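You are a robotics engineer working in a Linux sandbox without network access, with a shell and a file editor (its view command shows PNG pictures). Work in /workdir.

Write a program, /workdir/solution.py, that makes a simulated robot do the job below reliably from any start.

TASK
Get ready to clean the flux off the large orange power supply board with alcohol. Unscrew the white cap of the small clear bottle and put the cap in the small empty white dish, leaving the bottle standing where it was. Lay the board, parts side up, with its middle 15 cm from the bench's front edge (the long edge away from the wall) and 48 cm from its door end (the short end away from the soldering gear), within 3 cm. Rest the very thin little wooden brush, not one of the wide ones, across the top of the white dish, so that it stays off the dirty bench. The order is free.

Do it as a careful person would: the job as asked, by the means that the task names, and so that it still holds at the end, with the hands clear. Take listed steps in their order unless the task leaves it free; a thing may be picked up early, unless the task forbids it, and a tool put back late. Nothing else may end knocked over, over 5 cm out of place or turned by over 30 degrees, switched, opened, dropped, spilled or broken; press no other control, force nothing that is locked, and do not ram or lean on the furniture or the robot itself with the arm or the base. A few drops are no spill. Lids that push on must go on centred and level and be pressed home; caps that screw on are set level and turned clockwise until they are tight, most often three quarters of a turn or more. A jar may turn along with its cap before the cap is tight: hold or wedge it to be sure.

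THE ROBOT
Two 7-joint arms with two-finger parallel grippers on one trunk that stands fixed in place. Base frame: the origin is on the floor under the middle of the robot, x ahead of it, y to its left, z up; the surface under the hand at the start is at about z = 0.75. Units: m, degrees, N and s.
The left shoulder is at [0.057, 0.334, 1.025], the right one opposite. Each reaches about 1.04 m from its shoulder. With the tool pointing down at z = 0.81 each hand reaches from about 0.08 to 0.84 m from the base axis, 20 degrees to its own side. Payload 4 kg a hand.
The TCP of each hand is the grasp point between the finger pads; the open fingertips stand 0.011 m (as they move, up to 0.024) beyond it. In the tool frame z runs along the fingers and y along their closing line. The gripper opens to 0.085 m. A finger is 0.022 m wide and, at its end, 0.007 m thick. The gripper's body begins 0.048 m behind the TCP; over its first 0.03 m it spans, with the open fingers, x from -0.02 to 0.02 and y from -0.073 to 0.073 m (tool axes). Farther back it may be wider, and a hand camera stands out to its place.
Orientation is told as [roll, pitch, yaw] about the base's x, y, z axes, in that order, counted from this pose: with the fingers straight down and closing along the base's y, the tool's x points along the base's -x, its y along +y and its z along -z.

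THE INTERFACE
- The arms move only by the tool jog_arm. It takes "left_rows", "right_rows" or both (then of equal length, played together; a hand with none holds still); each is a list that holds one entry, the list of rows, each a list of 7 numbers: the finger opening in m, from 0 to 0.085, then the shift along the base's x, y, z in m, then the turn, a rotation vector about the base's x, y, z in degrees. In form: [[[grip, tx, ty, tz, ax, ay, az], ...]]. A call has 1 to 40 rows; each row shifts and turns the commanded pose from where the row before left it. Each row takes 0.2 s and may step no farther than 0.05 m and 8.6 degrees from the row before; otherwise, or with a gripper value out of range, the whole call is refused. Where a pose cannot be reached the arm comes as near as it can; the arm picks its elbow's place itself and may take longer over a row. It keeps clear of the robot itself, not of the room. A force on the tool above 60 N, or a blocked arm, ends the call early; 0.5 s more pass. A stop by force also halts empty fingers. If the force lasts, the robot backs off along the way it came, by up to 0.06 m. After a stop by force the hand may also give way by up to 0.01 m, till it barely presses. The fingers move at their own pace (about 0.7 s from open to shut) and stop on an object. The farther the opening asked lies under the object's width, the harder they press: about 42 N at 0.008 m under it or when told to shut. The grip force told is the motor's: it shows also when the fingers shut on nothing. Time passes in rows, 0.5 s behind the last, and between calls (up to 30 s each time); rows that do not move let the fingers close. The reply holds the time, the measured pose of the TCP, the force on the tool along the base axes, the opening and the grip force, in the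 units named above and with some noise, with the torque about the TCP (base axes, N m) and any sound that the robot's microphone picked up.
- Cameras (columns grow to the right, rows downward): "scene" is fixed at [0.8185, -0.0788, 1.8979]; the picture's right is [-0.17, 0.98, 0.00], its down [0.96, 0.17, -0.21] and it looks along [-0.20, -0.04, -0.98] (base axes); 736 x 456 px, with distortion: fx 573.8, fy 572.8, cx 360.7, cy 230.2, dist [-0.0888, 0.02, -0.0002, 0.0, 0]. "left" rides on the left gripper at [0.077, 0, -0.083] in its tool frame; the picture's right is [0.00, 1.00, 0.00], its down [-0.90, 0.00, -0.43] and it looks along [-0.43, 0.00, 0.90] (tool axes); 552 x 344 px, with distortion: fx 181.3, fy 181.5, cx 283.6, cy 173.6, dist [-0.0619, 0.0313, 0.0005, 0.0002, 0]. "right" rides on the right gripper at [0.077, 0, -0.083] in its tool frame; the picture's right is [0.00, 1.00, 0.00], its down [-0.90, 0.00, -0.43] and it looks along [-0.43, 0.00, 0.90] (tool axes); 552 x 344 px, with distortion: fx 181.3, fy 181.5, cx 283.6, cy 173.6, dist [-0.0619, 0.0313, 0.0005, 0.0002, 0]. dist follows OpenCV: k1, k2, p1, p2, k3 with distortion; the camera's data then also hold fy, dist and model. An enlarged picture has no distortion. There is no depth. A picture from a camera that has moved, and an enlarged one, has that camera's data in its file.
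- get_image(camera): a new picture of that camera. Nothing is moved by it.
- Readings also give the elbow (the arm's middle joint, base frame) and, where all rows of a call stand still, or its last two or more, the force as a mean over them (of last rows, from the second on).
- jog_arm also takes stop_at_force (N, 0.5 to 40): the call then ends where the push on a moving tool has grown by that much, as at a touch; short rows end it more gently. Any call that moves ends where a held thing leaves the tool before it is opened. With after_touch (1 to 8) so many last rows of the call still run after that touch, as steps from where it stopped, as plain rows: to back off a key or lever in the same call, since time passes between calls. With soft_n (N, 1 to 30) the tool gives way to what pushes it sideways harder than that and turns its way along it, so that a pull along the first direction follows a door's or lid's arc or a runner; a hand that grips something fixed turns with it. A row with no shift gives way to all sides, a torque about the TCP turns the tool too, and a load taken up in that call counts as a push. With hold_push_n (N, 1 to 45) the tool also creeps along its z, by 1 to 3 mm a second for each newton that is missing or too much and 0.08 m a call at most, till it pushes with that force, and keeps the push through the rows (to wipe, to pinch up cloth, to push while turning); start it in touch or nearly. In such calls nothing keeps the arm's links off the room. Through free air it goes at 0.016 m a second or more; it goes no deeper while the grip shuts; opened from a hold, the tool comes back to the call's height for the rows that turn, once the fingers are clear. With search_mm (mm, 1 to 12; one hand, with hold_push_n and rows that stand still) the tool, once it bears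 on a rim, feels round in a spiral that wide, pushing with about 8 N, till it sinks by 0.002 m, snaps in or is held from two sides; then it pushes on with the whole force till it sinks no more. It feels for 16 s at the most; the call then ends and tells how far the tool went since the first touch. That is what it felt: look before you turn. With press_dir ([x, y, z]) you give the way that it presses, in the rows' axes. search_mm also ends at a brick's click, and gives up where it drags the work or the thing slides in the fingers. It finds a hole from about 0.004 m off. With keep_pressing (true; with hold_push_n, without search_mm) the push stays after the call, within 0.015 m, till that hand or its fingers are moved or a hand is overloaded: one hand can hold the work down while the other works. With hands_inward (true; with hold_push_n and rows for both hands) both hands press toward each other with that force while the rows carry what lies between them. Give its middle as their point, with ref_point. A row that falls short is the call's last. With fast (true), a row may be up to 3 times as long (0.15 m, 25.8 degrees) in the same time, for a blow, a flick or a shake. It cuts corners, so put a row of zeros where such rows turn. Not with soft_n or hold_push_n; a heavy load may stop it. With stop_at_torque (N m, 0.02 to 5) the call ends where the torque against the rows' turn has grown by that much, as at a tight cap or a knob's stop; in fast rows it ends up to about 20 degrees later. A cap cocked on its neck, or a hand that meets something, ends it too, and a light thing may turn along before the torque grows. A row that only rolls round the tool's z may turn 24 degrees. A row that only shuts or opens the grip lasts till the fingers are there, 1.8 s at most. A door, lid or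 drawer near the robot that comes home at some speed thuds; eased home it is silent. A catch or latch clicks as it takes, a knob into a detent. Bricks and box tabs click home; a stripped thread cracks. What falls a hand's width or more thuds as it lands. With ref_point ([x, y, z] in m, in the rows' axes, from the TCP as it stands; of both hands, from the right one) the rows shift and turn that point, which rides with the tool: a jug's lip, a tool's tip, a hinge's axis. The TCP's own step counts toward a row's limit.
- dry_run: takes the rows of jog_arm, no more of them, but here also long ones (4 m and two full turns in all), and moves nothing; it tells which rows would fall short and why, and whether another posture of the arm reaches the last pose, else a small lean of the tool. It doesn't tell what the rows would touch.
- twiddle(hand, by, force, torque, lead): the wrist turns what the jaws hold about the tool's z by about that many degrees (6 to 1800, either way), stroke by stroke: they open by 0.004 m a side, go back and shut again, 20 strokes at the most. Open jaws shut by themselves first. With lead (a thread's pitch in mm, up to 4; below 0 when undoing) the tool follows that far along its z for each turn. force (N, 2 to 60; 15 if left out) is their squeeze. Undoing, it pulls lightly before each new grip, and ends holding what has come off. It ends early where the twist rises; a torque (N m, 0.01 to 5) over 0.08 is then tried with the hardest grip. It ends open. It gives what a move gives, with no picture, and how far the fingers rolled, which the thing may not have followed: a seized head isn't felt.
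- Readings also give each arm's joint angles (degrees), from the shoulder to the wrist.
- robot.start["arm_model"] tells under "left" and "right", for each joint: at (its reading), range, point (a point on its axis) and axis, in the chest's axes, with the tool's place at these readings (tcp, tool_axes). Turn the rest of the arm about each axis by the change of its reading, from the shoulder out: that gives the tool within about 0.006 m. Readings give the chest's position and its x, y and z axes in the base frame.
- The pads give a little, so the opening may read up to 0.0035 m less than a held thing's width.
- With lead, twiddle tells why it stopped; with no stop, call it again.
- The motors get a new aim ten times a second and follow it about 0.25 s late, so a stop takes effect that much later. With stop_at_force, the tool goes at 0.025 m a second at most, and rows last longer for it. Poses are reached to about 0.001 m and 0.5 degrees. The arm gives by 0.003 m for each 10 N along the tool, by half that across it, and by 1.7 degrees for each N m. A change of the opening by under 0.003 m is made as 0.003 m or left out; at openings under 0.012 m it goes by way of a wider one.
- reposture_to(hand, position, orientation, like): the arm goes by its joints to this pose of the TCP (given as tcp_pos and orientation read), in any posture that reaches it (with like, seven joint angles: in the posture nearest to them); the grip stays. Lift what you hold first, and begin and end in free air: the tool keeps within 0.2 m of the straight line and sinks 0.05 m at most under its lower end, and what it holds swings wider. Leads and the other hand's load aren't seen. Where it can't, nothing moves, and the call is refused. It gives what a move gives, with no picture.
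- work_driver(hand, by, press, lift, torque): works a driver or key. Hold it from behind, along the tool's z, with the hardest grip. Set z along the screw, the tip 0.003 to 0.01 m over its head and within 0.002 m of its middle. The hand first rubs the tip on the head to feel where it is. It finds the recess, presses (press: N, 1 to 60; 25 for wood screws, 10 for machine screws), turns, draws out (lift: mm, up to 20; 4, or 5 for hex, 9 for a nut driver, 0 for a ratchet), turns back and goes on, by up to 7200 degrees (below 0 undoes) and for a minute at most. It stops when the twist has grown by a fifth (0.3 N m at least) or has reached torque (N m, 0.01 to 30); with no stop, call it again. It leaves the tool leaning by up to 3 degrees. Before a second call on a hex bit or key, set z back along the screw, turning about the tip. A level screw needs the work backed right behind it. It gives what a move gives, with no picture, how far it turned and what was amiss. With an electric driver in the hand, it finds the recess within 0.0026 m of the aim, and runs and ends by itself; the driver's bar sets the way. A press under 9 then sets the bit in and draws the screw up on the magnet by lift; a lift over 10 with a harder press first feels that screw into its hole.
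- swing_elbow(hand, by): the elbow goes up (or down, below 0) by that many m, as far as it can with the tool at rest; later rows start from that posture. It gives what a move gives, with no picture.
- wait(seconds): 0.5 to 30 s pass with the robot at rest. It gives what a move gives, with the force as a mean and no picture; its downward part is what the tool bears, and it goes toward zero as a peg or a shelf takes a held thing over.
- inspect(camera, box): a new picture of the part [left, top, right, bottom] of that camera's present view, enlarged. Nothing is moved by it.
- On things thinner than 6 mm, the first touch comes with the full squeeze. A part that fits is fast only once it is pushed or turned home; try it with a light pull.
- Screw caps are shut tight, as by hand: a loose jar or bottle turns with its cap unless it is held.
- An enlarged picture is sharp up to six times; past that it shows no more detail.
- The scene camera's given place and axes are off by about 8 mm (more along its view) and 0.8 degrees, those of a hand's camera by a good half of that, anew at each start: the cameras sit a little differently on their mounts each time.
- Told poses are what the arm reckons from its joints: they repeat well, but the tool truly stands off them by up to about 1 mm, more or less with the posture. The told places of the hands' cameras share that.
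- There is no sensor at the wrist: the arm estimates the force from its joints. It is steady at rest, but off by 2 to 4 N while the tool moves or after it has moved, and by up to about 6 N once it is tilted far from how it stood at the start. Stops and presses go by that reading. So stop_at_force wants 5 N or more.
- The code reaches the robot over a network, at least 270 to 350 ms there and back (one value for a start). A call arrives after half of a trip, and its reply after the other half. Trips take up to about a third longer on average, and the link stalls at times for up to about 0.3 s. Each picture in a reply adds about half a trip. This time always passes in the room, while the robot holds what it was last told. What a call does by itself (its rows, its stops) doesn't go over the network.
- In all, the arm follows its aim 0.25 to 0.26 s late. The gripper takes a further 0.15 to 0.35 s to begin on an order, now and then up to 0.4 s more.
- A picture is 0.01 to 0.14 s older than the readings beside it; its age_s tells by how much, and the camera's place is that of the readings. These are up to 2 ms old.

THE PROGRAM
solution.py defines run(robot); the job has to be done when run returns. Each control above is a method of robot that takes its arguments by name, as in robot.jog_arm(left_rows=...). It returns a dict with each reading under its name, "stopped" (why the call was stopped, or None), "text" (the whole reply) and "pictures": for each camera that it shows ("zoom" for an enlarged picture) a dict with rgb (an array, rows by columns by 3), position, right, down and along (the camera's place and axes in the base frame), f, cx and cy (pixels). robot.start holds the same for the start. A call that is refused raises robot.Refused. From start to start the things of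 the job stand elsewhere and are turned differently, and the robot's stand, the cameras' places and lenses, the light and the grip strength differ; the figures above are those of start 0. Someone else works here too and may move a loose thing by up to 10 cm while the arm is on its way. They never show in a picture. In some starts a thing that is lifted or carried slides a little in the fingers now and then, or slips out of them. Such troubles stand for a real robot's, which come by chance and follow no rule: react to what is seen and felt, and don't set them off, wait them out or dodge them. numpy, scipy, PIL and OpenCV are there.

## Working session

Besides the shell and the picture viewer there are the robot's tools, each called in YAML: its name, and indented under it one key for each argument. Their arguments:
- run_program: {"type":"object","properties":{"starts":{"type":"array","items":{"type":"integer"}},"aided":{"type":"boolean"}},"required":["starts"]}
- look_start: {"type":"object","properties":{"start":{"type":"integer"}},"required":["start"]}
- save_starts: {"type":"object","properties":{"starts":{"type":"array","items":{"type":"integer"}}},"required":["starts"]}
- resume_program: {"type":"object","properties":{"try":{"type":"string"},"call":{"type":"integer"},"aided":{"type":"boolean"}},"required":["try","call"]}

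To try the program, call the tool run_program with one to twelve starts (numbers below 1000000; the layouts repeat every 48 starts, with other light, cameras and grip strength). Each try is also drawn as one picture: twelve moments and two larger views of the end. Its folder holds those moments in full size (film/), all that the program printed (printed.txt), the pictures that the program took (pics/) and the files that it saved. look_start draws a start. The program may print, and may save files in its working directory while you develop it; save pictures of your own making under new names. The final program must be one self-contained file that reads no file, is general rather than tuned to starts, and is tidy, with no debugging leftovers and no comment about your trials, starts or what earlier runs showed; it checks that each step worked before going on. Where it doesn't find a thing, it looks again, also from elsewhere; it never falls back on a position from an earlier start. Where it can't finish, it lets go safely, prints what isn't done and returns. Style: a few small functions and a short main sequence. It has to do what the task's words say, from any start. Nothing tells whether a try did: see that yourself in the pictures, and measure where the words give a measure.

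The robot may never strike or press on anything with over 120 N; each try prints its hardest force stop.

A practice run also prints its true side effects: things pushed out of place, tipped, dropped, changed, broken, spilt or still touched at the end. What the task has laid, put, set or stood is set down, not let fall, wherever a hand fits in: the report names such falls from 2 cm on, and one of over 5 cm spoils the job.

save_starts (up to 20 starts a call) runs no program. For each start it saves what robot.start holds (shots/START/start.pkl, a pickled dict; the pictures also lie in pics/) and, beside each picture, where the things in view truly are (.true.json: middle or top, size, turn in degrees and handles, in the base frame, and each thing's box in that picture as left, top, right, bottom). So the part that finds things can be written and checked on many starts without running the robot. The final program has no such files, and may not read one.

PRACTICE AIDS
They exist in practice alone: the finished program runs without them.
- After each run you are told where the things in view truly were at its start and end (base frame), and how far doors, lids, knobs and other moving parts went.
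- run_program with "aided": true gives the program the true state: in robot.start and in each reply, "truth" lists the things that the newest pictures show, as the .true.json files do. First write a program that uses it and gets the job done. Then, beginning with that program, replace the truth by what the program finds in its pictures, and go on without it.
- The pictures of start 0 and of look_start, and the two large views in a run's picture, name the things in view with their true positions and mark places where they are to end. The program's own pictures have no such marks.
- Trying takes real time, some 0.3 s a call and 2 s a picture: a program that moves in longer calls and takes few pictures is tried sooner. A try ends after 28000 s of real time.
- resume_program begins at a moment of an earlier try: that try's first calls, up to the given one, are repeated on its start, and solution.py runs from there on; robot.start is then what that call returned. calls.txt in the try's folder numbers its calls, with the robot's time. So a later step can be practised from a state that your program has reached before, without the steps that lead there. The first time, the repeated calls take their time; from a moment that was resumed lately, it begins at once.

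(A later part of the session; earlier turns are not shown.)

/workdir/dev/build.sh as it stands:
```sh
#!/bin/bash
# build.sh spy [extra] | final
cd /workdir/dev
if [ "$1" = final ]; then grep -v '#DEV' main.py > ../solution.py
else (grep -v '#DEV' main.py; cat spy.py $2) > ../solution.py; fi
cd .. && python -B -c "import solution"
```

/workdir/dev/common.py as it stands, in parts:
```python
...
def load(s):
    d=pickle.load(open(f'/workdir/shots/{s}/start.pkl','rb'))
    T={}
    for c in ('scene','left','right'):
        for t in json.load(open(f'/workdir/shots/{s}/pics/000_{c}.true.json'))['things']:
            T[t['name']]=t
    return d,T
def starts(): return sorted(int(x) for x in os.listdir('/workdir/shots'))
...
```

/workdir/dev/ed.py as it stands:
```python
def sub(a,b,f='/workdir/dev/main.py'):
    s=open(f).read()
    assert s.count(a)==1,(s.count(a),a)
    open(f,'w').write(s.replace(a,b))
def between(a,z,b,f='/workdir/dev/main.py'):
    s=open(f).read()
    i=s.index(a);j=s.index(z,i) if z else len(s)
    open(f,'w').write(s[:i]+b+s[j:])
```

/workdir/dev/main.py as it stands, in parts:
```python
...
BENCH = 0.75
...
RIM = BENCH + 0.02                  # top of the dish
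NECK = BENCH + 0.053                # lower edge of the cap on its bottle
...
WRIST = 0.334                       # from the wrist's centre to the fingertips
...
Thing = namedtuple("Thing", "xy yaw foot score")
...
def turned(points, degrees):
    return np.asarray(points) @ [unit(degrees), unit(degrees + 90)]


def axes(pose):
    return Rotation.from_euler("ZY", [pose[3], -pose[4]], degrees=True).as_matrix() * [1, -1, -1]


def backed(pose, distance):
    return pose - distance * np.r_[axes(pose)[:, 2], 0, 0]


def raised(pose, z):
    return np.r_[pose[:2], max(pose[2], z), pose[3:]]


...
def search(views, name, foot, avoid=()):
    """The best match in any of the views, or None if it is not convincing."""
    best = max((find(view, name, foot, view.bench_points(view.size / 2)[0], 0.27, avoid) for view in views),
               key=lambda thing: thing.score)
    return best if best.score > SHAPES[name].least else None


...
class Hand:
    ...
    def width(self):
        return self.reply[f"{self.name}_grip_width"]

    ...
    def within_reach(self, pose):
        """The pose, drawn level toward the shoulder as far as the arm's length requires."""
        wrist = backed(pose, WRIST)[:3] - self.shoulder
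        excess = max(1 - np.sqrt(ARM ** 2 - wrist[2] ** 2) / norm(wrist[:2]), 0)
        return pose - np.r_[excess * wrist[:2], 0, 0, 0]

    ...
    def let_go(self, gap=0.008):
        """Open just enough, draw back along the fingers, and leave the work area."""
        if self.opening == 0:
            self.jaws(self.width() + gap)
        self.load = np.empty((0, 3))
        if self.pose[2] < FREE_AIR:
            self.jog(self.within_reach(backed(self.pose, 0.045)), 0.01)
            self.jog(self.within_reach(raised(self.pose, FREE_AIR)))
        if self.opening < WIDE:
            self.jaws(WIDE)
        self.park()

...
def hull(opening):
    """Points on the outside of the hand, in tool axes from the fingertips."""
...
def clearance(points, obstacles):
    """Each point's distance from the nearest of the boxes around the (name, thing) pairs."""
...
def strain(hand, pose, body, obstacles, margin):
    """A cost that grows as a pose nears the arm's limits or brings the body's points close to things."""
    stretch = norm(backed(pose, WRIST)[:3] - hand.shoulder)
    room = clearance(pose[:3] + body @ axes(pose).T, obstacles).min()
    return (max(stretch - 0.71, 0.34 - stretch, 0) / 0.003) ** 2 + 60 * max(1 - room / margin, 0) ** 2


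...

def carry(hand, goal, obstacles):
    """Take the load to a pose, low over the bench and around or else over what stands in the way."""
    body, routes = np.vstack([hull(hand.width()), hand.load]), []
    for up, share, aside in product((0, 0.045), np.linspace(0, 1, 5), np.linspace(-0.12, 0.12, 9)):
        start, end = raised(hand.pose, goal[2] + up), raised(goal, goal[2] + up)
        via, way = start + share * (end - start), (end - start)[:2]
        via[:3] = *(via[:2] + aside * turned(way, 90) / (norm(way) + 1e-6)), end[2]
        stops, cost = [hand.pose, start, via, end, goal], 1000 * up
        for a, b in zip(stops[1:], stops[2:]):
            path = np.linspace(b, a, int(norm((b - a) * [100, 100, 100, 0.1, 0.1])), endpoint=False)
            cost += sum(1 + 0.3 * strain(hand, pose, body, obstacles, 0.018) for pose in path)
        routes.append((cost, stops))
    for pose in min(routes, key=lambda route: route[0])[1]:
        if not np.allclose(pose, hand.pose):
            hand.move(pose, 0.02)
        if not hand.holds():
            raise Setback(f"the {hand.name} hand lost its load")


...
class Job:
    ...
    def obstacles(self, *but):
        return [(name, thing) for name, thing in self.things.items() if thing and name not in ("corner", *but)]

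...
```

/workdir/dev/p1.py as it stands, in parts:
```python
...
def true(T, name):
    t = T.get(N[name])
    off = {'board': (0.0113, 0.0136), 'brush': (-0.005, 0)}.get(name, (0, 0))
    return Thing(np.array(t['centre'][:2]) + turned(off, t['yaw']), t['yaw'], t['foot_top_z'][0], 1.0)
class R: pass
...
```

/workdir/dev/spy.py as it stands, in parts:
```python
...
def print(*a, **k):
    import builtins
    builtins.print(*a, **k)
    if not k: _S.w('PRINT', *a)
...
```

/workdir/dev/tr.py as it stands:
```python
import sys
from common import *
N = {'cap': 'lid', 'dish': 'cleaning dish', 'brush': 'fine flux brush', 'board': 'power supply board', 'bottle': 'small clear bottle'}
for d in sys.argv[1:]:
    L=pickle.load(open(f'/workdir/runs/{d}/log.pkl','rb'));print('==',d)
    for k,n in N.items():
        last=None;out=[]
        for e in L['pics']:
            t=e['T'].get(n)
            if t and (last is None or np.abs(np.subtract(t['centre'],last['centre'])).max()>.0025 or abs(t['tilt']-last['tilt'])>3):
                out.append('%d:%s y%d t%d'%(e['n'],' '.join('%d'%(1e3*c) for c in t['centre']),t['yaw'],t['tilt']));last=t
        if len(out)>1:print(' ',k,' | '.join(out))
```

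```bash
cd /workdir && sed -n '/^3[3-9] /,/^9[0-9] /p' runs/009_start4/log.txt | head -100 | cut -c1-190; cd dev; python tr.py 009_start4 009_start12 009_start37 009_start0
```

```text
33 repo r t102 [0.6565, -0.074, 0.8898] h59.8 l71.0 r0.1 q -41 79 -70 106 32 -3 51 F 1 -1 -0 g0.0851/0  
   find cap pic 34 foot 0.803 reach 0.02 [ 0.7004 -0.0016] yaw 0 score 0.96 err [ 0.4 -1.6]
35 jog_ r t105 [0.6864, -0.0255, 0.7855] h60.0 l71.0 r0.1 q -32 93 -66 96 38 -6 55 F 1 -2 -0 g0.0504/0 n4 
   find cap pic 36 foot 0.803 reach 0.02 [ 0.7004 -0.0009] yaw 0 score 0.96 err [ 0.4 -0.9]
37 jog_ r t109 [0.706, 0.0087, 0.773] h60.0 l71.0 r0.2 q -27 94 -67 91 38 -6 54 F 2 -2 2 g0.0504/0 n14 sf
38 jog_ r t111 [0.7061, 0.0083, 0.7734] h60.0 l71.0 r0.1 q -27 94 -67 91 38 -6 54 F 2 -2 1 g0.0288/40 n2 
39 jog_ r t112 [0.7021, 0.0102, 0.7732] h60.0 l71.0 r0.1 q -27 94 -66 92 38 -7 54 F 2 -2 1 g0.0288/40 n2 
40 repo l t118 [0.6755, 0.0118, 0.9047] h4.8 l-0.2 r0.1 q 27 65 0 18 0 97 -32 F -0 1 2 g0.0851/0  
   find cap pic 41 foot 0.803 reach 0.02 [0.6957 0.0007] yaw 0 score 0.86 err [-1.3 -1.3]
42 jog_ l t120 [0.6894, 0.0039, 0.845] h4.9 l-0.1 r-0.0 q 27 69 0 18 0 91 -32 F -1 1 1 g0.0305/0 n3 
   find cap pic 43 foot 0.803 reach 0.02 [0.6957 0.0013] yaw 0 score 0.78 err [-1.3 -0.7]
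44 jog_ l t125 [0.6965, 0.0012, 0.8041] h4.9 l-0.1 r0.1 q 27 73 0 18 0 88 -32 F -1 0 2 g0.0305/0 n14 sf
45 twid l t150 [0.6957, 0.0021, 0.8127] h124.7 l0.4 r-0.2 q 29 72 12 17 -11 90 -150 F 1 1 -1 g0.0179/41  
    >> fingers rolled: -300.0
    >> strokes: 3
    >> stopped: it has come off its thread and is still held
46 jog_ l t151 [0.6957, 0.0021, 0.8231] h124.7 l0.4 r-0.2 q 28 72 12 15 -11 92 -150 F -0 0 -1 g0.0179/40 n3 
47 jog_ r t152 [0.7057, 0.0086, 0.7737] h60.0 l71.0 r0.1 q -27 94 -67 91 38 -6 54 F -0 -2 0 g0.0288/40 n2 
48 jog_ r t154 [0.7056, 0.0087, 0.7736] h60.0 l71.0 r0.1 q -27 94 -67 91 38 -6 54 F -0 -3 0 g0.0484/0 n2 
49 jog_ r t156 [0.6841, -0.0287, 0.7886] h59.9 l71.0 r0.1 q -33 92 -66 97 39 -6 54 F 2 0 1 g0.0484/0 n5 
50 jog_ r t158 [0.6817, -0.0309, 0.883] h60.2 l70.0 r-0.0 q -33 78 -68 101 32 -4 48 F -1 -5 -13 g0.0484/0 n4 
51 jog_ r t160 [0.6811, -0.0328, 0.8791] h60.5 l69.3 r-0.5 q -33 78 -68 100 32 -3 48 F 1 -2 1 g0.0851/0 n2 
52 repo r t166 [0.6491, -0.6205, 1.0502] h-25.1 l49.9 r0.1 q -16 18 13 102 -33 11 32 F 1 -0 0 g0.0851/0  
53 jog_ l t170 [0.7057, 0.122, 0.7966] h124.7 l0.2 r-0.2 q 21 63 11 42 -10 75 -138 F -1 1 0 g0.0179/40 n7 
54 jog_ l t172 [0.7297, 0.1054, 0.796] h104.9 l7.3 r-0.6 q 21 80 16 2 -10 100 -125 F -0 2 1 g0.0179/40 n26 
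    >> left hand out of reach, approached as far as the arm can: row 4 (row 4: joint 4 at its end (1 is at the shoulder); short by 0.011 m and 6.0 degrees)
PRINT While putting the bottle's cap in the dish: the left hand did not get where it was sent
55 jog_ l t174 [0.6997, 0.1064, 0.7964] h104.9 l7.3 r-0.6 q 26 68 16 32 -9 83 -123 F 0 1 2 g0.0179/40 n2 
56 jog_ l t178 [0.7, 0.1059, 0.7541] h104.9 l7.3 r-0.5 q 26 70 16 34 -9 79 -123 F -1 1 2 g0.0179/40 n15 sf
57 jog_ l t179 [0.6999, 0.1059, 0.7543] h104.9 l7.3 r-0.5 q 26 70 16 34 -9 79 -123 F -1 1 3 g0.0260/0 n2 
58 jog_ l t181 [0.7014, 0.1011, 0.7994] h104.9 l7.3 r-0.6 q 26 68 16 30 -9 85 -123 F -0 1 -0 g0.0260/0 n5 
59 jog_ l t183 [0.6941, 0.104, 0.8909] h104.9 l7.3 r-0.5 q 25 64 16 21 -8 97 -123 F -2 2 1 g0.0260/0 n4 
60 jog_ l t185 [0.6941, 0.1037, 0.8904] h104.9 l7.3 r-0.5 q 25 65 16 21 -8 97 -123 F -1 2 0 g0.0851/0 n2 
61 repo l t191 [0.6497, 0.6199, 1.0497] h24.9 l49.8 r-0.1 q -39 19 -15 101 21 10 -17 F 0 1 2 g0.0851/0  
62 repo l t196 [0.54, 0.2401, 1.0458] h0.3 l12.1 r0.0 q 16 15 5 85 1 67 -11 F 1 2 2 g0.0851/0  
64 repo l t198 [0.7158, 0.2408, 1.0157] h0.0 l30.2 r-0.1 q 15 27 8 79 0 42 -9 F -2 1 2 g0.0851/0  
66 repo l t202 [0.6497, 0.6206, 1.0504] h24.9 l49.8 r0.2 q -38 19 -15 101 21 10 -18 F -2 1 2 g0.0851/0  
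67 repo r t207 [0.5396, -0.0997, 1.0454] h0.0 l12.0 r0.0 q 20 22 -13 75 12 72 -35 F 0 -0 0 g0.0851/0  
69 repo r t209 [0.7159, -0.1006, 1.0146] h0.0 l29.8 r-0.2 q 16 35 -16 68 29 53 -40 F 0 -1 1 g0.0851/0  
71 repo r t215 [0.6493, -0.6204, 1.0499] h-25.1 l50.0 r-0.0 q -16 18 13 102 -34 11 34 F 1 0 1 g0.0851/0  
   find board pic 70 foot 0.750 reach 0.27 [ 0.8807 -0.1608] yaw 90 score 0.72 err [ 0.3 -1.1]
   find dish pic 65 foot 0.750 reach 0.27 [ 0.9431 -0.0355] yaw 43 score 0.72 err [-1.9  0.5]
   find dish pic 70 foot 0.750 reach 0.27 [ 0.9432 -0.0378] yaw 40 score 0.91 err [-1.8 -1.8]
   find brush pic 63 foot 0.750 reach 0.27 [0.7924 0.1837] yaw 94 score 0.80 err [-2.1 -0.3]
   find brush pic 65 foot 0.750 reach 0.27 [0.7931 0.1825] yaw 96 score 0.80 err [-1.4 -1.5]
   find brush pic 68 foot 0.750 reach 0.27 [0.7954 0.1505] yaw 95 score 0.47 err [  0.9 -33.5]
   find brush pic 70 foot 0.750 reach 0.27 [0.794  0.1661] yaw 95 score 0.59 err [ -0.4 -17.9]
   find bottle pic 63 foot 0.750 reach 0.27 [0.699 0.   ] yaw 0 score 0.93 err [-1.  0.]
   find bottle pic 65 foot 0.750 reach 0.27 [6.987e-01 5.000e-04] yaw 0 score 0.94 err [-1.3  0.5]
   find bottle pic 68 foot 0.750 reach 0.27 [ 0.6994 -0.0015] yaw 0 score 0.93 err [-0.6 -1.5]
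   find bottle pic 70 foot 0.750 reach 0.27 [ 0.6993 -0.0013] yaw 0 score 0.92 err [-0.7 -1.3]
   find cap pic 63 foot 0.754 reach 0.02 [ 0.9432 -0.0378] yaw 0 score 0.00 err [ 244.2 -141.8]
   find cap pic 65 foot 0.754 reach 0.02 [ 0.9642 -0.0268] yaw 0 score 0.15 err [ 265.2 -130.8]
   find cap pic 68 foot 0.754 reach 0.02 [ 0.9432 -0.0378] yaw 0 score 0.00 err [ 244.2 -141.8]
   find cap pic 70 foot 0.754 reach 0.02 [ 0.9365 -0.0251] yaw 0 score 0.25 err [ 237.5 -129.1]
   find cap pic 63 foot 0.750 reach 0.27 [0.6977 0.104 ] yaw 0 score 0.95 err [-1.3  0. ]
   find cap pic 65 foot 0.750 reach 0.27 [0.6974 0.1045] yaw 0 score 0.96 err [-1.6  0.5]
   find cap pic 68 foot 0.750 reach 0.27 [0.6977 0.1029] yaw 0 score 0.86 err [-1.3 -1.1]
   find cap pic 70 foot 0.750 reach 0.27 [0.6977 0.1031] yaw 0 score 0.91 err [-1.3 -0.9]
72 repo l t230 [0.627, 0.1236, 0.8901] h-14.9 l55.0 r-0.2 q 35 33 15 128 -1 -35 -10 F -2 1 1 g0.0851/0  
   find cap pic 73 foot 0.750 reach 0.02 [0.6971 0.1045] yaw 0 score 0.95 err [-1.9  0.5]
74 jog_ l t233 [0.6741, 0.1102, 0.7826] h-15.0 l55.0 r-0.2 q 32 52 13 119 -1 -45 -12 F -2 2 3 g0.0300/0 n4 
   find cap pic 75 foot 0.750 reach 0.02 [0.6974 0.1045] yaw 0 score 0.96 err [-1.6  0.5]
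76 jog_ l t237 [0.7065, 0.102, 0.7605] h-15.0 l55.0 r-0.2 q 31 56 12 112 -1 -42 -12 F -1 2 3 g0.0300/0 n14 sf
77 jog_ l t239 [0.7063, 0.102, 0.7606] h-15.0 l55.0 r-0.2 q 31 56 12 112 -1 -42 -12 F -1 2 3 g0.0176/40 n2 
78 jog_ l t243 [0.7065, 0.1022, 0.7972] h-15.0 l54.9 r-0.2 q 31 51 12 113 0 -38 -12 F -0 0 -0 g0.0176/40 n2 
79 jog_ l t244 [0.7753, 0.0992, 0.797] h-22.1 l56.2 r0.0 q 19 54 6 100 15 -32 -14 F -2 0 1 g0.0176/40 n4 
80 jog_ l t248 [0.9215, -0.016, 0.797] h-43.6 l59.9 r0.1 q -6 92 -78 46 75 20 9 F -1 1 1 g0.0176/40 n10 
   find dish pic 81 foot 0.750 reach 0.12 [ 0.9437 -0.0358] yaw 41 score 0.69 err [-1.3  0.2]
82 jog_ l t251 [0.9507, -0.0419, 0.7979] h-43.7 l59.9 r0.1 q 1 95 -87 31 69 25 24 F -0 0 2 g0.0176/40 n2 
83 jog_ l t254 [0.9506, -0.0421, 0.7671] h-43.7 l59.9 r0.1 q 2 98 -88 29 67 24 28 F 1 1 2 g0.0176/40 n11 sf
84 jog_ l t256 [0.9507, -0.0421, 0.7666] h-43.7 l59.9 r0.1 q 2 98 -88 29 67 24 28 F 0 0 2 g0.0241/0 n2 
85 jog_ l t258 [0.9229, -0.0141, 0.7897] h-43.7 l59.9 r0.2 q -6 92 -76 46 72 18 11 F 0 1 2 g0.0241/0 n5 
86 jog_ l t260 [0.9227, -0.0146, 0.891] h-43.7 l59.8 r0.1 q -6 84 -80 47 72 27 8 F 0 -0 2 g0.0241/0 n4 
87 jog_ l t262 [0.9229, -0.0152, 0.891] h-43.6 l59.9 r0.1 q -6 84 -80 47 72 26 8 F -1 2 2 g0.0851/0 n2 
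88 repo l t266 [0.6494, 0.6202, 1.0502] h24.9 l50.1 r0.1 q -39 19 -16 102 23 10 -19 F -1 2 1 g0.0851/0  
89 repo l t270 [0.5397, 0.2405, 1.0457] h-0.1 l12.0 r0.1 q 16 15 5 85 1 67 -11 F -0 3 2 g0.0851/0  
91 repo l t273 [0.7161, 0.24, 1.0153] h-0.1 l30.0 r0.2 q 15 27 8 79 0 43 -9 F -2 1 1 g0.0851/0  
== 009_start4
  cap 4:700 0 808 y-90 t0 | 41:697 2 809 y-90 t0 | 63:699 104 755 y-170 t0 | 81:916 -11 791 y162 t5 | 97:945 -37 759 y162 t0
  brush 4:794 189 753 y95 t0 | 108:909 -5 790 y136 t1 | 117:939 -30 773 y136 t0
  board 4:894 -171 761 y90 t0 | 142:700 -178 761 y90 t0
  bottle 4:700 0 780 y-90 t0 | 41:697 2 780 y-90 t0 | 63:700 0 780 y-90 t0
== 009_start12
  cap 4:700 0 808 y-90 t0 | 41:697 1 809 y-90 t0 | 55:808 81 796 y108 t30 | 66:849 99 759 y110 t0
  brush 4:621 -77 753 y13 t0 | 82:812 83 789 y27 t0 | 91:849 100 773 y27 t0
  board 4:903 -98 761 y90 t0 | 116:701 -178 761 y90 t0
  bottle 4:700 0 780 y-90 t0 | 41:697 1 780 y-90 t0 | 55:701 0 780 y-91 t0
== 009_start37
  cap 4:700 0 808 y-90 t0 | 41:697 2 809 y-90 t0 | 55:877 78 797 y77 t35 | 66:921 71 759 y75 t0
  brush 4:785 -26 753 y-134 t0 | 82:866 69 790 y-177 t2 | 91:907 73 773 y-177 t0
  board 4:922 -48 761 y90 t0 | 116:700 -179 761 y90 t0
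  bottle 4:700 0 780 y-90 t0 | 41:697 2 780 y-90 t0 | 55:701 -1 780 y-90 t0
== 009_start0
  cap 4:600 100 808 y-90 t0 | 57:546 189 791 y87 t0 | 66:588 190 759 y86 t0
  brush 4:516 154 753 y-178 t0 | 83:539 188 789 y-178 t0 | 92:581 189 773 y-178 t0
  board 4:831 124 761 y90 t0 | 118:600 -76 761 y90 t0
```

View /workdir/runs/009_start4/film.png

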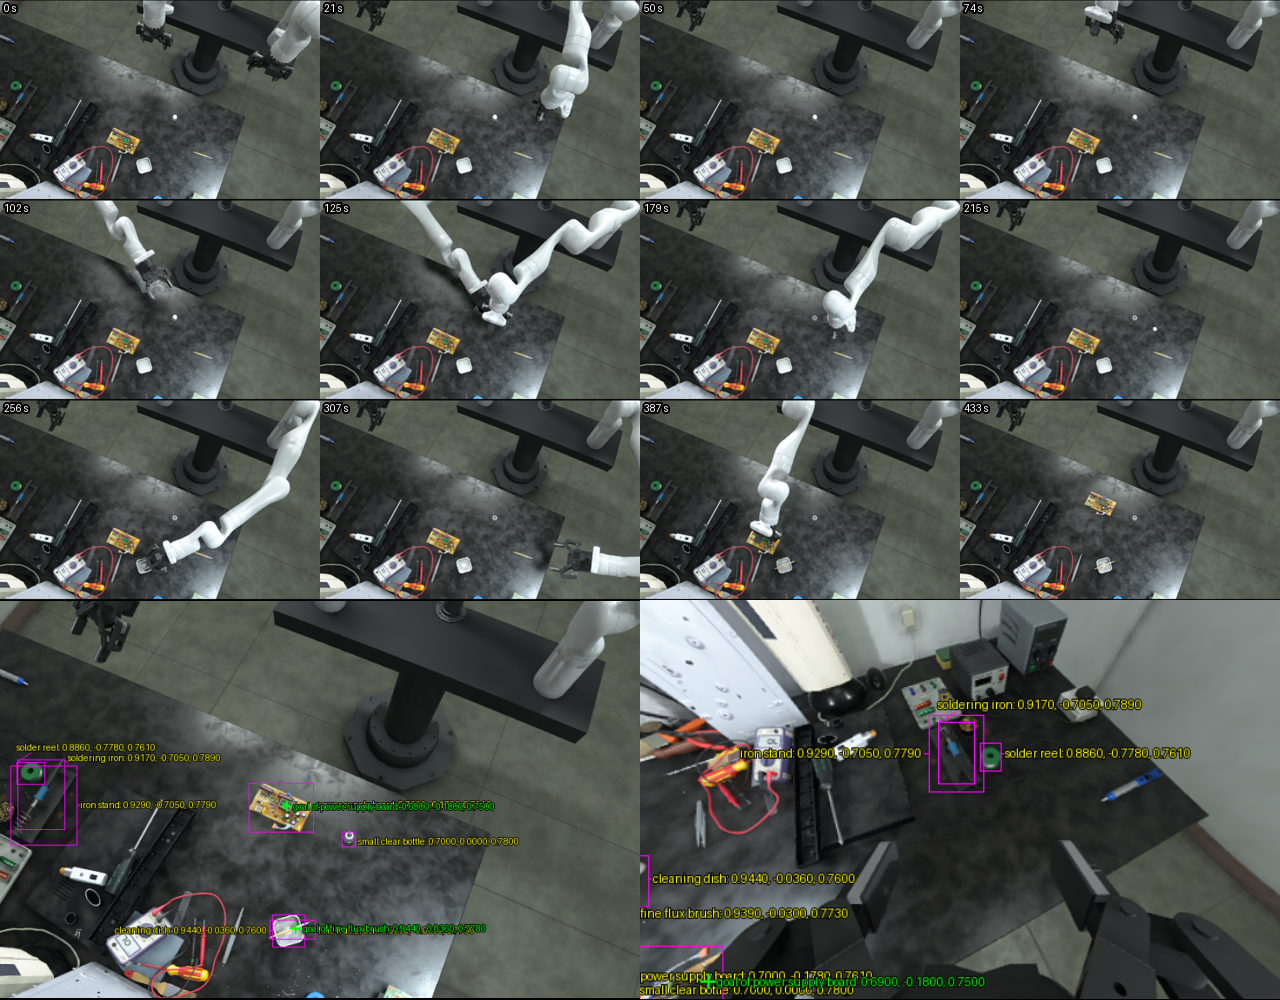

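```bash
cd /workdir/dev && cat > chk.py <<'E'
import sys,glob,re,os
import numpy as np
for a in sys.argv[1:]:
  for p in sorted(glob.glob('/workdir/runs/'+a)):
    print('==',os.path.basename(p))
    best={}
    for l in open(p+'/log.txt'):
        m=re.search(r' F (\S+) (\S+) (\S+)',l)
        if m and np.linalg.norm([float(x) for x in m.groups()])>6.5: print('  F',re.sub(r' q .* F',' F',l.strip()))
        if ('>>' in l and not re.search('fingers rolled|strokes|come off',l)) or 'REFUSED' in l or ('PRINT' in l and 'All done' not in l): print('  ',last.split()[0],l.strip()[:170])
        if l[0].isdigit(): last=l
E
python chk.py '009*'
```

```text
== 009_start0
   110 >> stopped in row 13 (left hand): the force on the tool changed by as much as was asked; the commanded pose now lies on the row's line, as far along as the tool got
== 009_start12
  F 50 jog_ r t157 [0.6852, -0.031, 0.8823] h65.3 l69.9 r-0.3 F -2 -6 -16 g0.0484/0 n4
== 009_start37
  F 50 jog_ r t151 [0.6836, -0.0305, 0.8826] h60.1 l69.5 r-0.3 F -1 -5 -12 g0.0484/0 n4
== 009_start4
  F 50 jog_ r t158 [0.6817, -0.0309, 0.883] h60.2 l70.0 r-0.0 F -1 -5 -13 g0.0484/0 n4
   54 >> left hand out of reach, approached as far as the arm can: row 4 (row 4: joint 4 at its end (1 is at the shoulder); short by 0.011 m and 6.0 degrees)
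   54 PRINT While putting the bottle's cap in the dish: the left hand did not get where it was sent
```

```bash
cd /workdir/dev && python - <<'E'
from ed import *
sub('''            self.jog(self.within_reach(backed(self.pose, 0.045)), 0.01)
''','''            self.jog(self.within_reach(backed(self.pose, 0.04)), 0.01)
            self.jog(self.within_reach(backed(self.pose, 0.08)))
''')
between('def carry(','    for pose in min(routes','''def carry(hand, goal, obstacles):
    """Take the load to a pose, low over the bench and around or else over what stands in the way."""
    body, routes = np.vstack([hull(hand.width()), hand.load]), []
    for up, share, turn, aside in product((0, 0.045), np.linspace(0, 1, 5), (0, 0.5, 1), np.linspace(-0.12, 0.12, 7)):
        start, end = raised(hand.pose, goal[2] + up), raised(goal, goal[2] + up)
        way = end - start
        via = start + way * [share, share, 1, turn, share]
        via[:2] += aside * turned(way[:2], 90) / (norm(way[:2]) + 1e-6)
        stops, cost = [hand.pose, start, via, end, goal], 1000 * up
        for a, b in zip(stops[1:], stops[2:]):
            path = np.linspace(b, a, int(norm((b - a) * [100, 100, 100, 0.1, 0.1])), endpoint=False)
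            cost += sum(1 + 0.3 * strain(hand, pose, body, obstacles, 0.018) for pose in path)
        routes.append((cost, stops))
''')
E
cat > p2.py <<'E'
# offline: planned routes on true layouts
from common import *
from main import *
import main,time,sys
from p1 import true,R
def sim(s):
    d,T=load(s);r=R();r.start=d;j=Job(r);t0=time.process_time();out=[str(s)]
    try: j.things.update({n:true(T,n) for n in ('dish','brush','board','bottle')})
    except Exception: return str(s)+' missing'
    b=j.things['bottle'];j.things['cap']=b._replace(foot=NECK,yaw=0);j.things['corner']=Thing(b.xy+[-.16,.3],0,BENCH,1)
    st={}
    for h in j.hands:
        def jog(goal,step=0,h=h,**o):
            if len(h.load) and not o:
                body=np.vstack([hull(h.width()),h.load])
                for p in np.linspace(h.pose,goal,20):
                    st['s']=max(st.get('s',0),norm(backed(p,WRIST)[:3]-h.shoulder));st['m']=min(st.get('m',9),norm(backed(p,WRIST)[:3]-h.shoulder))
                    if step==.02: st['c']=min(st.get('c',9),clearance(p[:3]+body@axes(p).T,j.obstacles()).min())
                st['z']=max(st.get('z',0),goal[2]);st['h']='%s%d/%d'%(h.name[0],goal[3],goal[4])
            h.pose=goal;return 0
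        h.jog=jog;h.travel=lambda g,h=h:setattr(h,'pose',g);h.jaws=lambda o,h=h:setattr(h,'opening',o);h.width=lambda:st['w']
        h.reply={'stopped':None};h.measured=lambda h=h:h.pose+[0,0,.008,120,0]
    j.look=lambda h,n,re:j.things[n]
    def tw(**k): st['w']=.018;return {'text':'come off','stopped':None}
    r.twiddle=tw
    for f,w in ((j.stow_cap,.029),(j.rest_brush,.005),(j.lay_board,.03)):
        st.clear();st['w']=w;f()
        if f==j.rest_brush:j.things['brush']=j.things['dish']._replace(foot=RIM)
        out.append('%9s st %.3f %.2f c%3d z%3d'%(st['h'],st['s'],st['m'],1e3*st['c'],1e3*st['z']-750))
    return ' |'.join(out)+' t%.0f'%(time.process_time()-t0)
if __name__=='__main__':
    from multiprocessing import Pool
    print('\n'.join(Pool(2).map(sim,starts(),1)))
E
export OMP_NUM_THREADS=1 OPENBLAS_NUM_THREADS=1; python p2.py
```

```text
0 |     l2/0 st 0.604 0.51 c  8 z 82 |     l2/0 st 0.552 0.50 c  1 z 37 |    l0/15 st 0.708 0.60 c 37 z 50 t15
1 |  l-31/15 st 0.713 0.66 c  8 z 84 |  l-31/15 st 0.702 0.52 c 17 z 39 |    l0/55 st 0.704 0.58 c 18 z 57 t14
2 |    l30/0 st 0.689 0.59 c  2 z 73 |   r30/15 st 0.698 0.54 c 17 z 39 |    r0/35 st 0.698 0.43 c 23 z 54 t19
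3 |    l-5/0 st 0.711 0.65 c  4 z 73 |    l-5/0 st 0.686 0.63 c 17 z 37 |    l0/45 st 0.694 0.60 c 14 z 55 t17
4 |  l-43/60 st 0.728 0.63 c  2 z 73 |  l-43/60 st 0.705 0.67 c 17 z 46 |    r0/25 st 0.709 0.52 c  8 z 52 t16
5 |     l1/5 st 0.711 0.65 c  2 z 73 |     l1/5 st 0.707 0.57 c 17 z 37 |    r0/35 st 0.700 0.49 c 67 z 54 t15
6 |  l-47/65 st 0.716 0.58 c  6 z 73 |  l-47/60 st 0.709 0.53 c 16 z 46 |    r0/10 st 0.711 0.55 c 76 z 49 t20
7 |   l-30/5 st 0.702 0.66 c  5 z 73 |   l-30/5 st 0.702 0.67 c 17 z 37 |    l0/35 st 0.712 0.64 c 40 z 54 t18
8 |     l3/0 st 0.666 0.54 c  3 z 73 |     l3/0 st 0.593 0.54 c 16 z 37 |    l0/30 st 0.706 0.61 c 36 z 53 t14
9 |   l-58/0 st 0.713 0.62 c  8 z 82 |   l-58/0 st 0.653 0.58 c 17 z 37 |    l0/40 st 0.698 0.61 c 23 z 55 t15
10 |   l-49/0 st 0.689 0.51 c  3 z 73 |   l-49/0 st 0.709 0.51 c 17 z 37 |    l0/30 st 0.714 0.65 c 32 z 53 t18
11 |     l3/0 st 0.668 0.57 c  8 z 82 |     l3/5 st 0.708 0.54 c 17 z 37 |    r0/30 st 0.701 0.47 c 43 z 53 t16
12 |   l27/30 st 0.728 0.65 c  2 z 73 |   l27/30 st 0.711 0.60 c 16 z 42 |    r0/30 st 0.714 0.50 c 44 z 53 t14
13 |    l22/0 st 0.705 0.63 c  4 z 73 |    l22/0 st 0.705 0.67 c 17 z 37 |    r0/15 st 0.697 0.53 c 76 z 50 t15
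14 |   l-31/0 st 0.681 0.60 c  3 z 73 |   l-31/0 st 0.703 0.64 c 14 z 37 |    l0/30 st 0.700 0.61 c 25 z 53 t16
15 |    l23/0 st 0.646 0.57 c  4 z 73 |    l23/0 st 0.606 0.49 c 17 z 37 |    r0/10 st 0.714 0.51 c 64 z 49 t14
16 |    l-4/0 st 0.689 0.64 c  2 z 73 |    l-4/0 st 0.677 0.56 c 17 z 37 |    r0/25 st 0.714 0.48 c 47 z 52 t14
17 |  l-42/35 st 0.712 0.66 c  8 z 88 |  l-42/35 st 0.712 0.37 c 17 z 43 |    r0/20 st 0.711 0.50 c 16 z 51 t15
18 |   l-4/35 st 0.699 0.65 c  3 z 73 |    r8/60 st 0.706 0.50 c  8 z 46 |    r0/20 st 0.714 0.50 c 33 z 51 t13
19 |   l-12/0 st 0.665 0.62 c  4 z 73 |  l-12/15 st 0.581 0.49 c 13 z 39 |    l0/35 st 0.707 0.57 c 41 z 54 t13
20 |    l12/0 st 0.713 0.62 c  8 z 82 |   l-78/0 st 0.650 0.59 c  3 z 37 |    l0/35 st 0.712 0.63 c 25 z 54 t11
21 |     l7/0 st 0.668 0.55 c  8 z 82 |     l7/0 st 0.599 0.55 c 14 z 37 |    l0/30 st 0.714 0.61 c 24 z 53 t13
22 |     l8/0 st 0.647 0.46 c  4 z 73 |     l8/0 st 0.572 0.47 c 17 z 37 |    l0/30 st 0.713 0.58 c 30 z 53 t13
23 |  l-46/55 st 0.702 0.58 c  2 z 73 |  l-40/45 st 0.709 0.38 c 16 z 44 |    l0/50 st 0.704 0.55 c  5 z 56 t15
24 |  l-28/35 st 0.709 0.66 c  8 z 88 |  l-28/35 st 0.707 0.46 c 17 z 43 |    r0/20 st 0.691 0.52 c  0 z 51 t15
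25 |   l-14/0 st 0.647 0.58 c  5 z 73 |  l-14/10 st 0.608 0.50 c  9 z 38 |    l0/35 st 0.707 0.56 c 38 z 54 t15
26 |   l-28/0 st 0.649 0.58 c  8 z 82 |   l-28/0 st 0.623 0.53 c 17 z 37 |    l0/25 st 0.706 0.60 c 29 z 52 t12
27 |    l2/30 st 0.712 0.65 c  3 z 73 |    l2/30 st 0.712 0.57 c 17 z 42 |    r0/45 st 0.707 0.41 c 12 z 55 t14
28 |   l32/10 st 0.711 0.65 c  2 z 73 |   l32/10 st 0.707 0.61 c 15 z 38 |    r0/55 st 0.712 0.42 c 43 z 57 t13
29 |   l-34/0 st 0.622 0.43 c  4 z 73 |   l-34/0 st 0.597 0.43 c 17 z 37 |    r0/10 st 0.704 0.53 c 70 z 49 t13
30 |   l-61/0 st 0.648 0.58 c  8 z 82 |   r29/40 st 0.498 0.40 c 12 z 44 |    r0/15 st 0.714 0.48 c 39 z 50 t12
31 |   l-16/5 st 0.685 0.60 c  8 z 82 |   l-16/5 st 0.685 0.50 c 12 z 37 |    r0/10 st 0.709 0.55 c 59 z 49 t11
32 |   l-49/0 st 0.682 0.61 c  4 z 73 |   l-49/0 st 0.682 0.56 c 13 z 37 |    l0/35 st 0.698 0.56 c 27 z 54 t16
33 |     l1/0 st 0.664 0.63 c  8 z 82 |     l1/0 st 0.664 0.53 c 17 z 37 |    l0/25 st 0.707 0.60 c 35 z 52 t12
34 |   l-23/5 st 0.709 0.64 c  4 z 73 |   l-23/5 st 0.709 0.54 c 17 z 37 |    l0/45 st 0.694 0.56 c 38 z 55 t14
35 |    l-6/0 st 0.648 0.61 c  4 z 73 |    l-6/0 st 0.679 0.61 c 17 z 37 |    l0/25 st 0.706 0.60 c 26 z 52 t14
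36 |  l-49/35 st 0.700 0.57 c  4 z 73 |  l-49/35 st 0.700 0.38 c 17 z 43 |    r0/30 st 0.694 0.47 c 32 z 53 t16
37 |   l-9/35 st 0.728 0.64 c  1 z 73 |    r3/55 st 0.707 0.60 c 13 z 46 |    r0/40 st 0.706 0.45 c  0 z 55 t13
```

```bash
cd /workdir/dev && python - <<'E'
from ed import *
sub('[share, share, 1, turn, share]','[share, share, 0, turn, share]')
sub("j.things['dish']._replace(foot=RIM)","j.things['dish']._replace(foot=RIM,yaw=st['y'])",'p2.py')
sub("                st['z']=","                st['y']=np.degrees(np.arctan2(*((h.load[-1]-h.load[0])@axes(goal).T)[1::-1]));st['z']=",'p2.py')
E
export OMP_NUM_THREADS=1 OPENBLAS_NUM_THREADS=1; python p2.py | sed 's/ st / /g' | awk '{print}' | cut -c1-110 | grep -E "c  [0-7]|c -"; ./build.sh spy
```

```text
0 |     l2/0 0.602 0.51 c  8 z 73 |     l2/0 0.552 0.50 c  1 z 37 |    l0/15 0.708 0.60 c 37 z 50 t12
1 |  l-31/15 0.712 0.66 c  7 z 73 |  l-31/15 0.702 0.52 c 17 z 39 |    l0/55 0.704 0.58 c 30 z 57 t12
5 |     l1/5 0.711 0.67 c  7 z 73 |     l1/5 0.707 0.57 c 17 z 37 |    r0/35 0.700 0.49 c 67 z 54 t14
6 |  l-47/65 0.705 0.57 c  7 z 73 |  l-47/60 0.709 0.53 c 16 z 46 |    r0/10 0.711 0.55 c 76 z 49 t19
7 |   l-30/5 0.702 0.64 c  7 z 73 |   l-30/5 0.702 0.67 c 17 z 37 |    l0/35 0.712 0.64 c 40 z 54 t18
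18 |   l-4/35 0.702 0.65 c  7 z 73 |    r8/60 0.706 0.50 c  8 z 46 |    r0/20 0.714 0.50 c 33 z 51 t17
20 |    l12/0 0.711 0.62 c  8 z 73 |   l-78/0 0.650 0.59 c  3 z 37 |    l0/35 0.712 0.63 c 24 z 54 t13
27 |    l2/30 0.712 0.66 c  7 z 73 |    l2/30 0.712 0.57 c 17 z 42 |    r0/45 0.707 0.41 c 10 z 55 t16
28 |   l32/10 0.711 0.68 c  7 z 73 |   l32/10 0.707 0.61 c 15 z 38 |    r0/55 0.712 0.42 c 43 z 57 t16
31 |   l-16/5 0.685 0.60 c  7 z 73 |   l-16/5 0.685 0.50 c 12 z 37 |    r0/10 0.709 0.55 c 59 z 49 t12
34 |   l-23/5 0.709 0.67 c  7 z 73 |   l-23/5 0.709 0.54 c 17 z 37 |    l0/45 0.694 0.56 c 38 z 55 t14
37 |   l-9/35 0.728 0.67 c  8 z 73 |    r3/55 0.707 0.60 c 13 z 46 |    r0/40 0.706 0.45 c  0 z 55 t12
```

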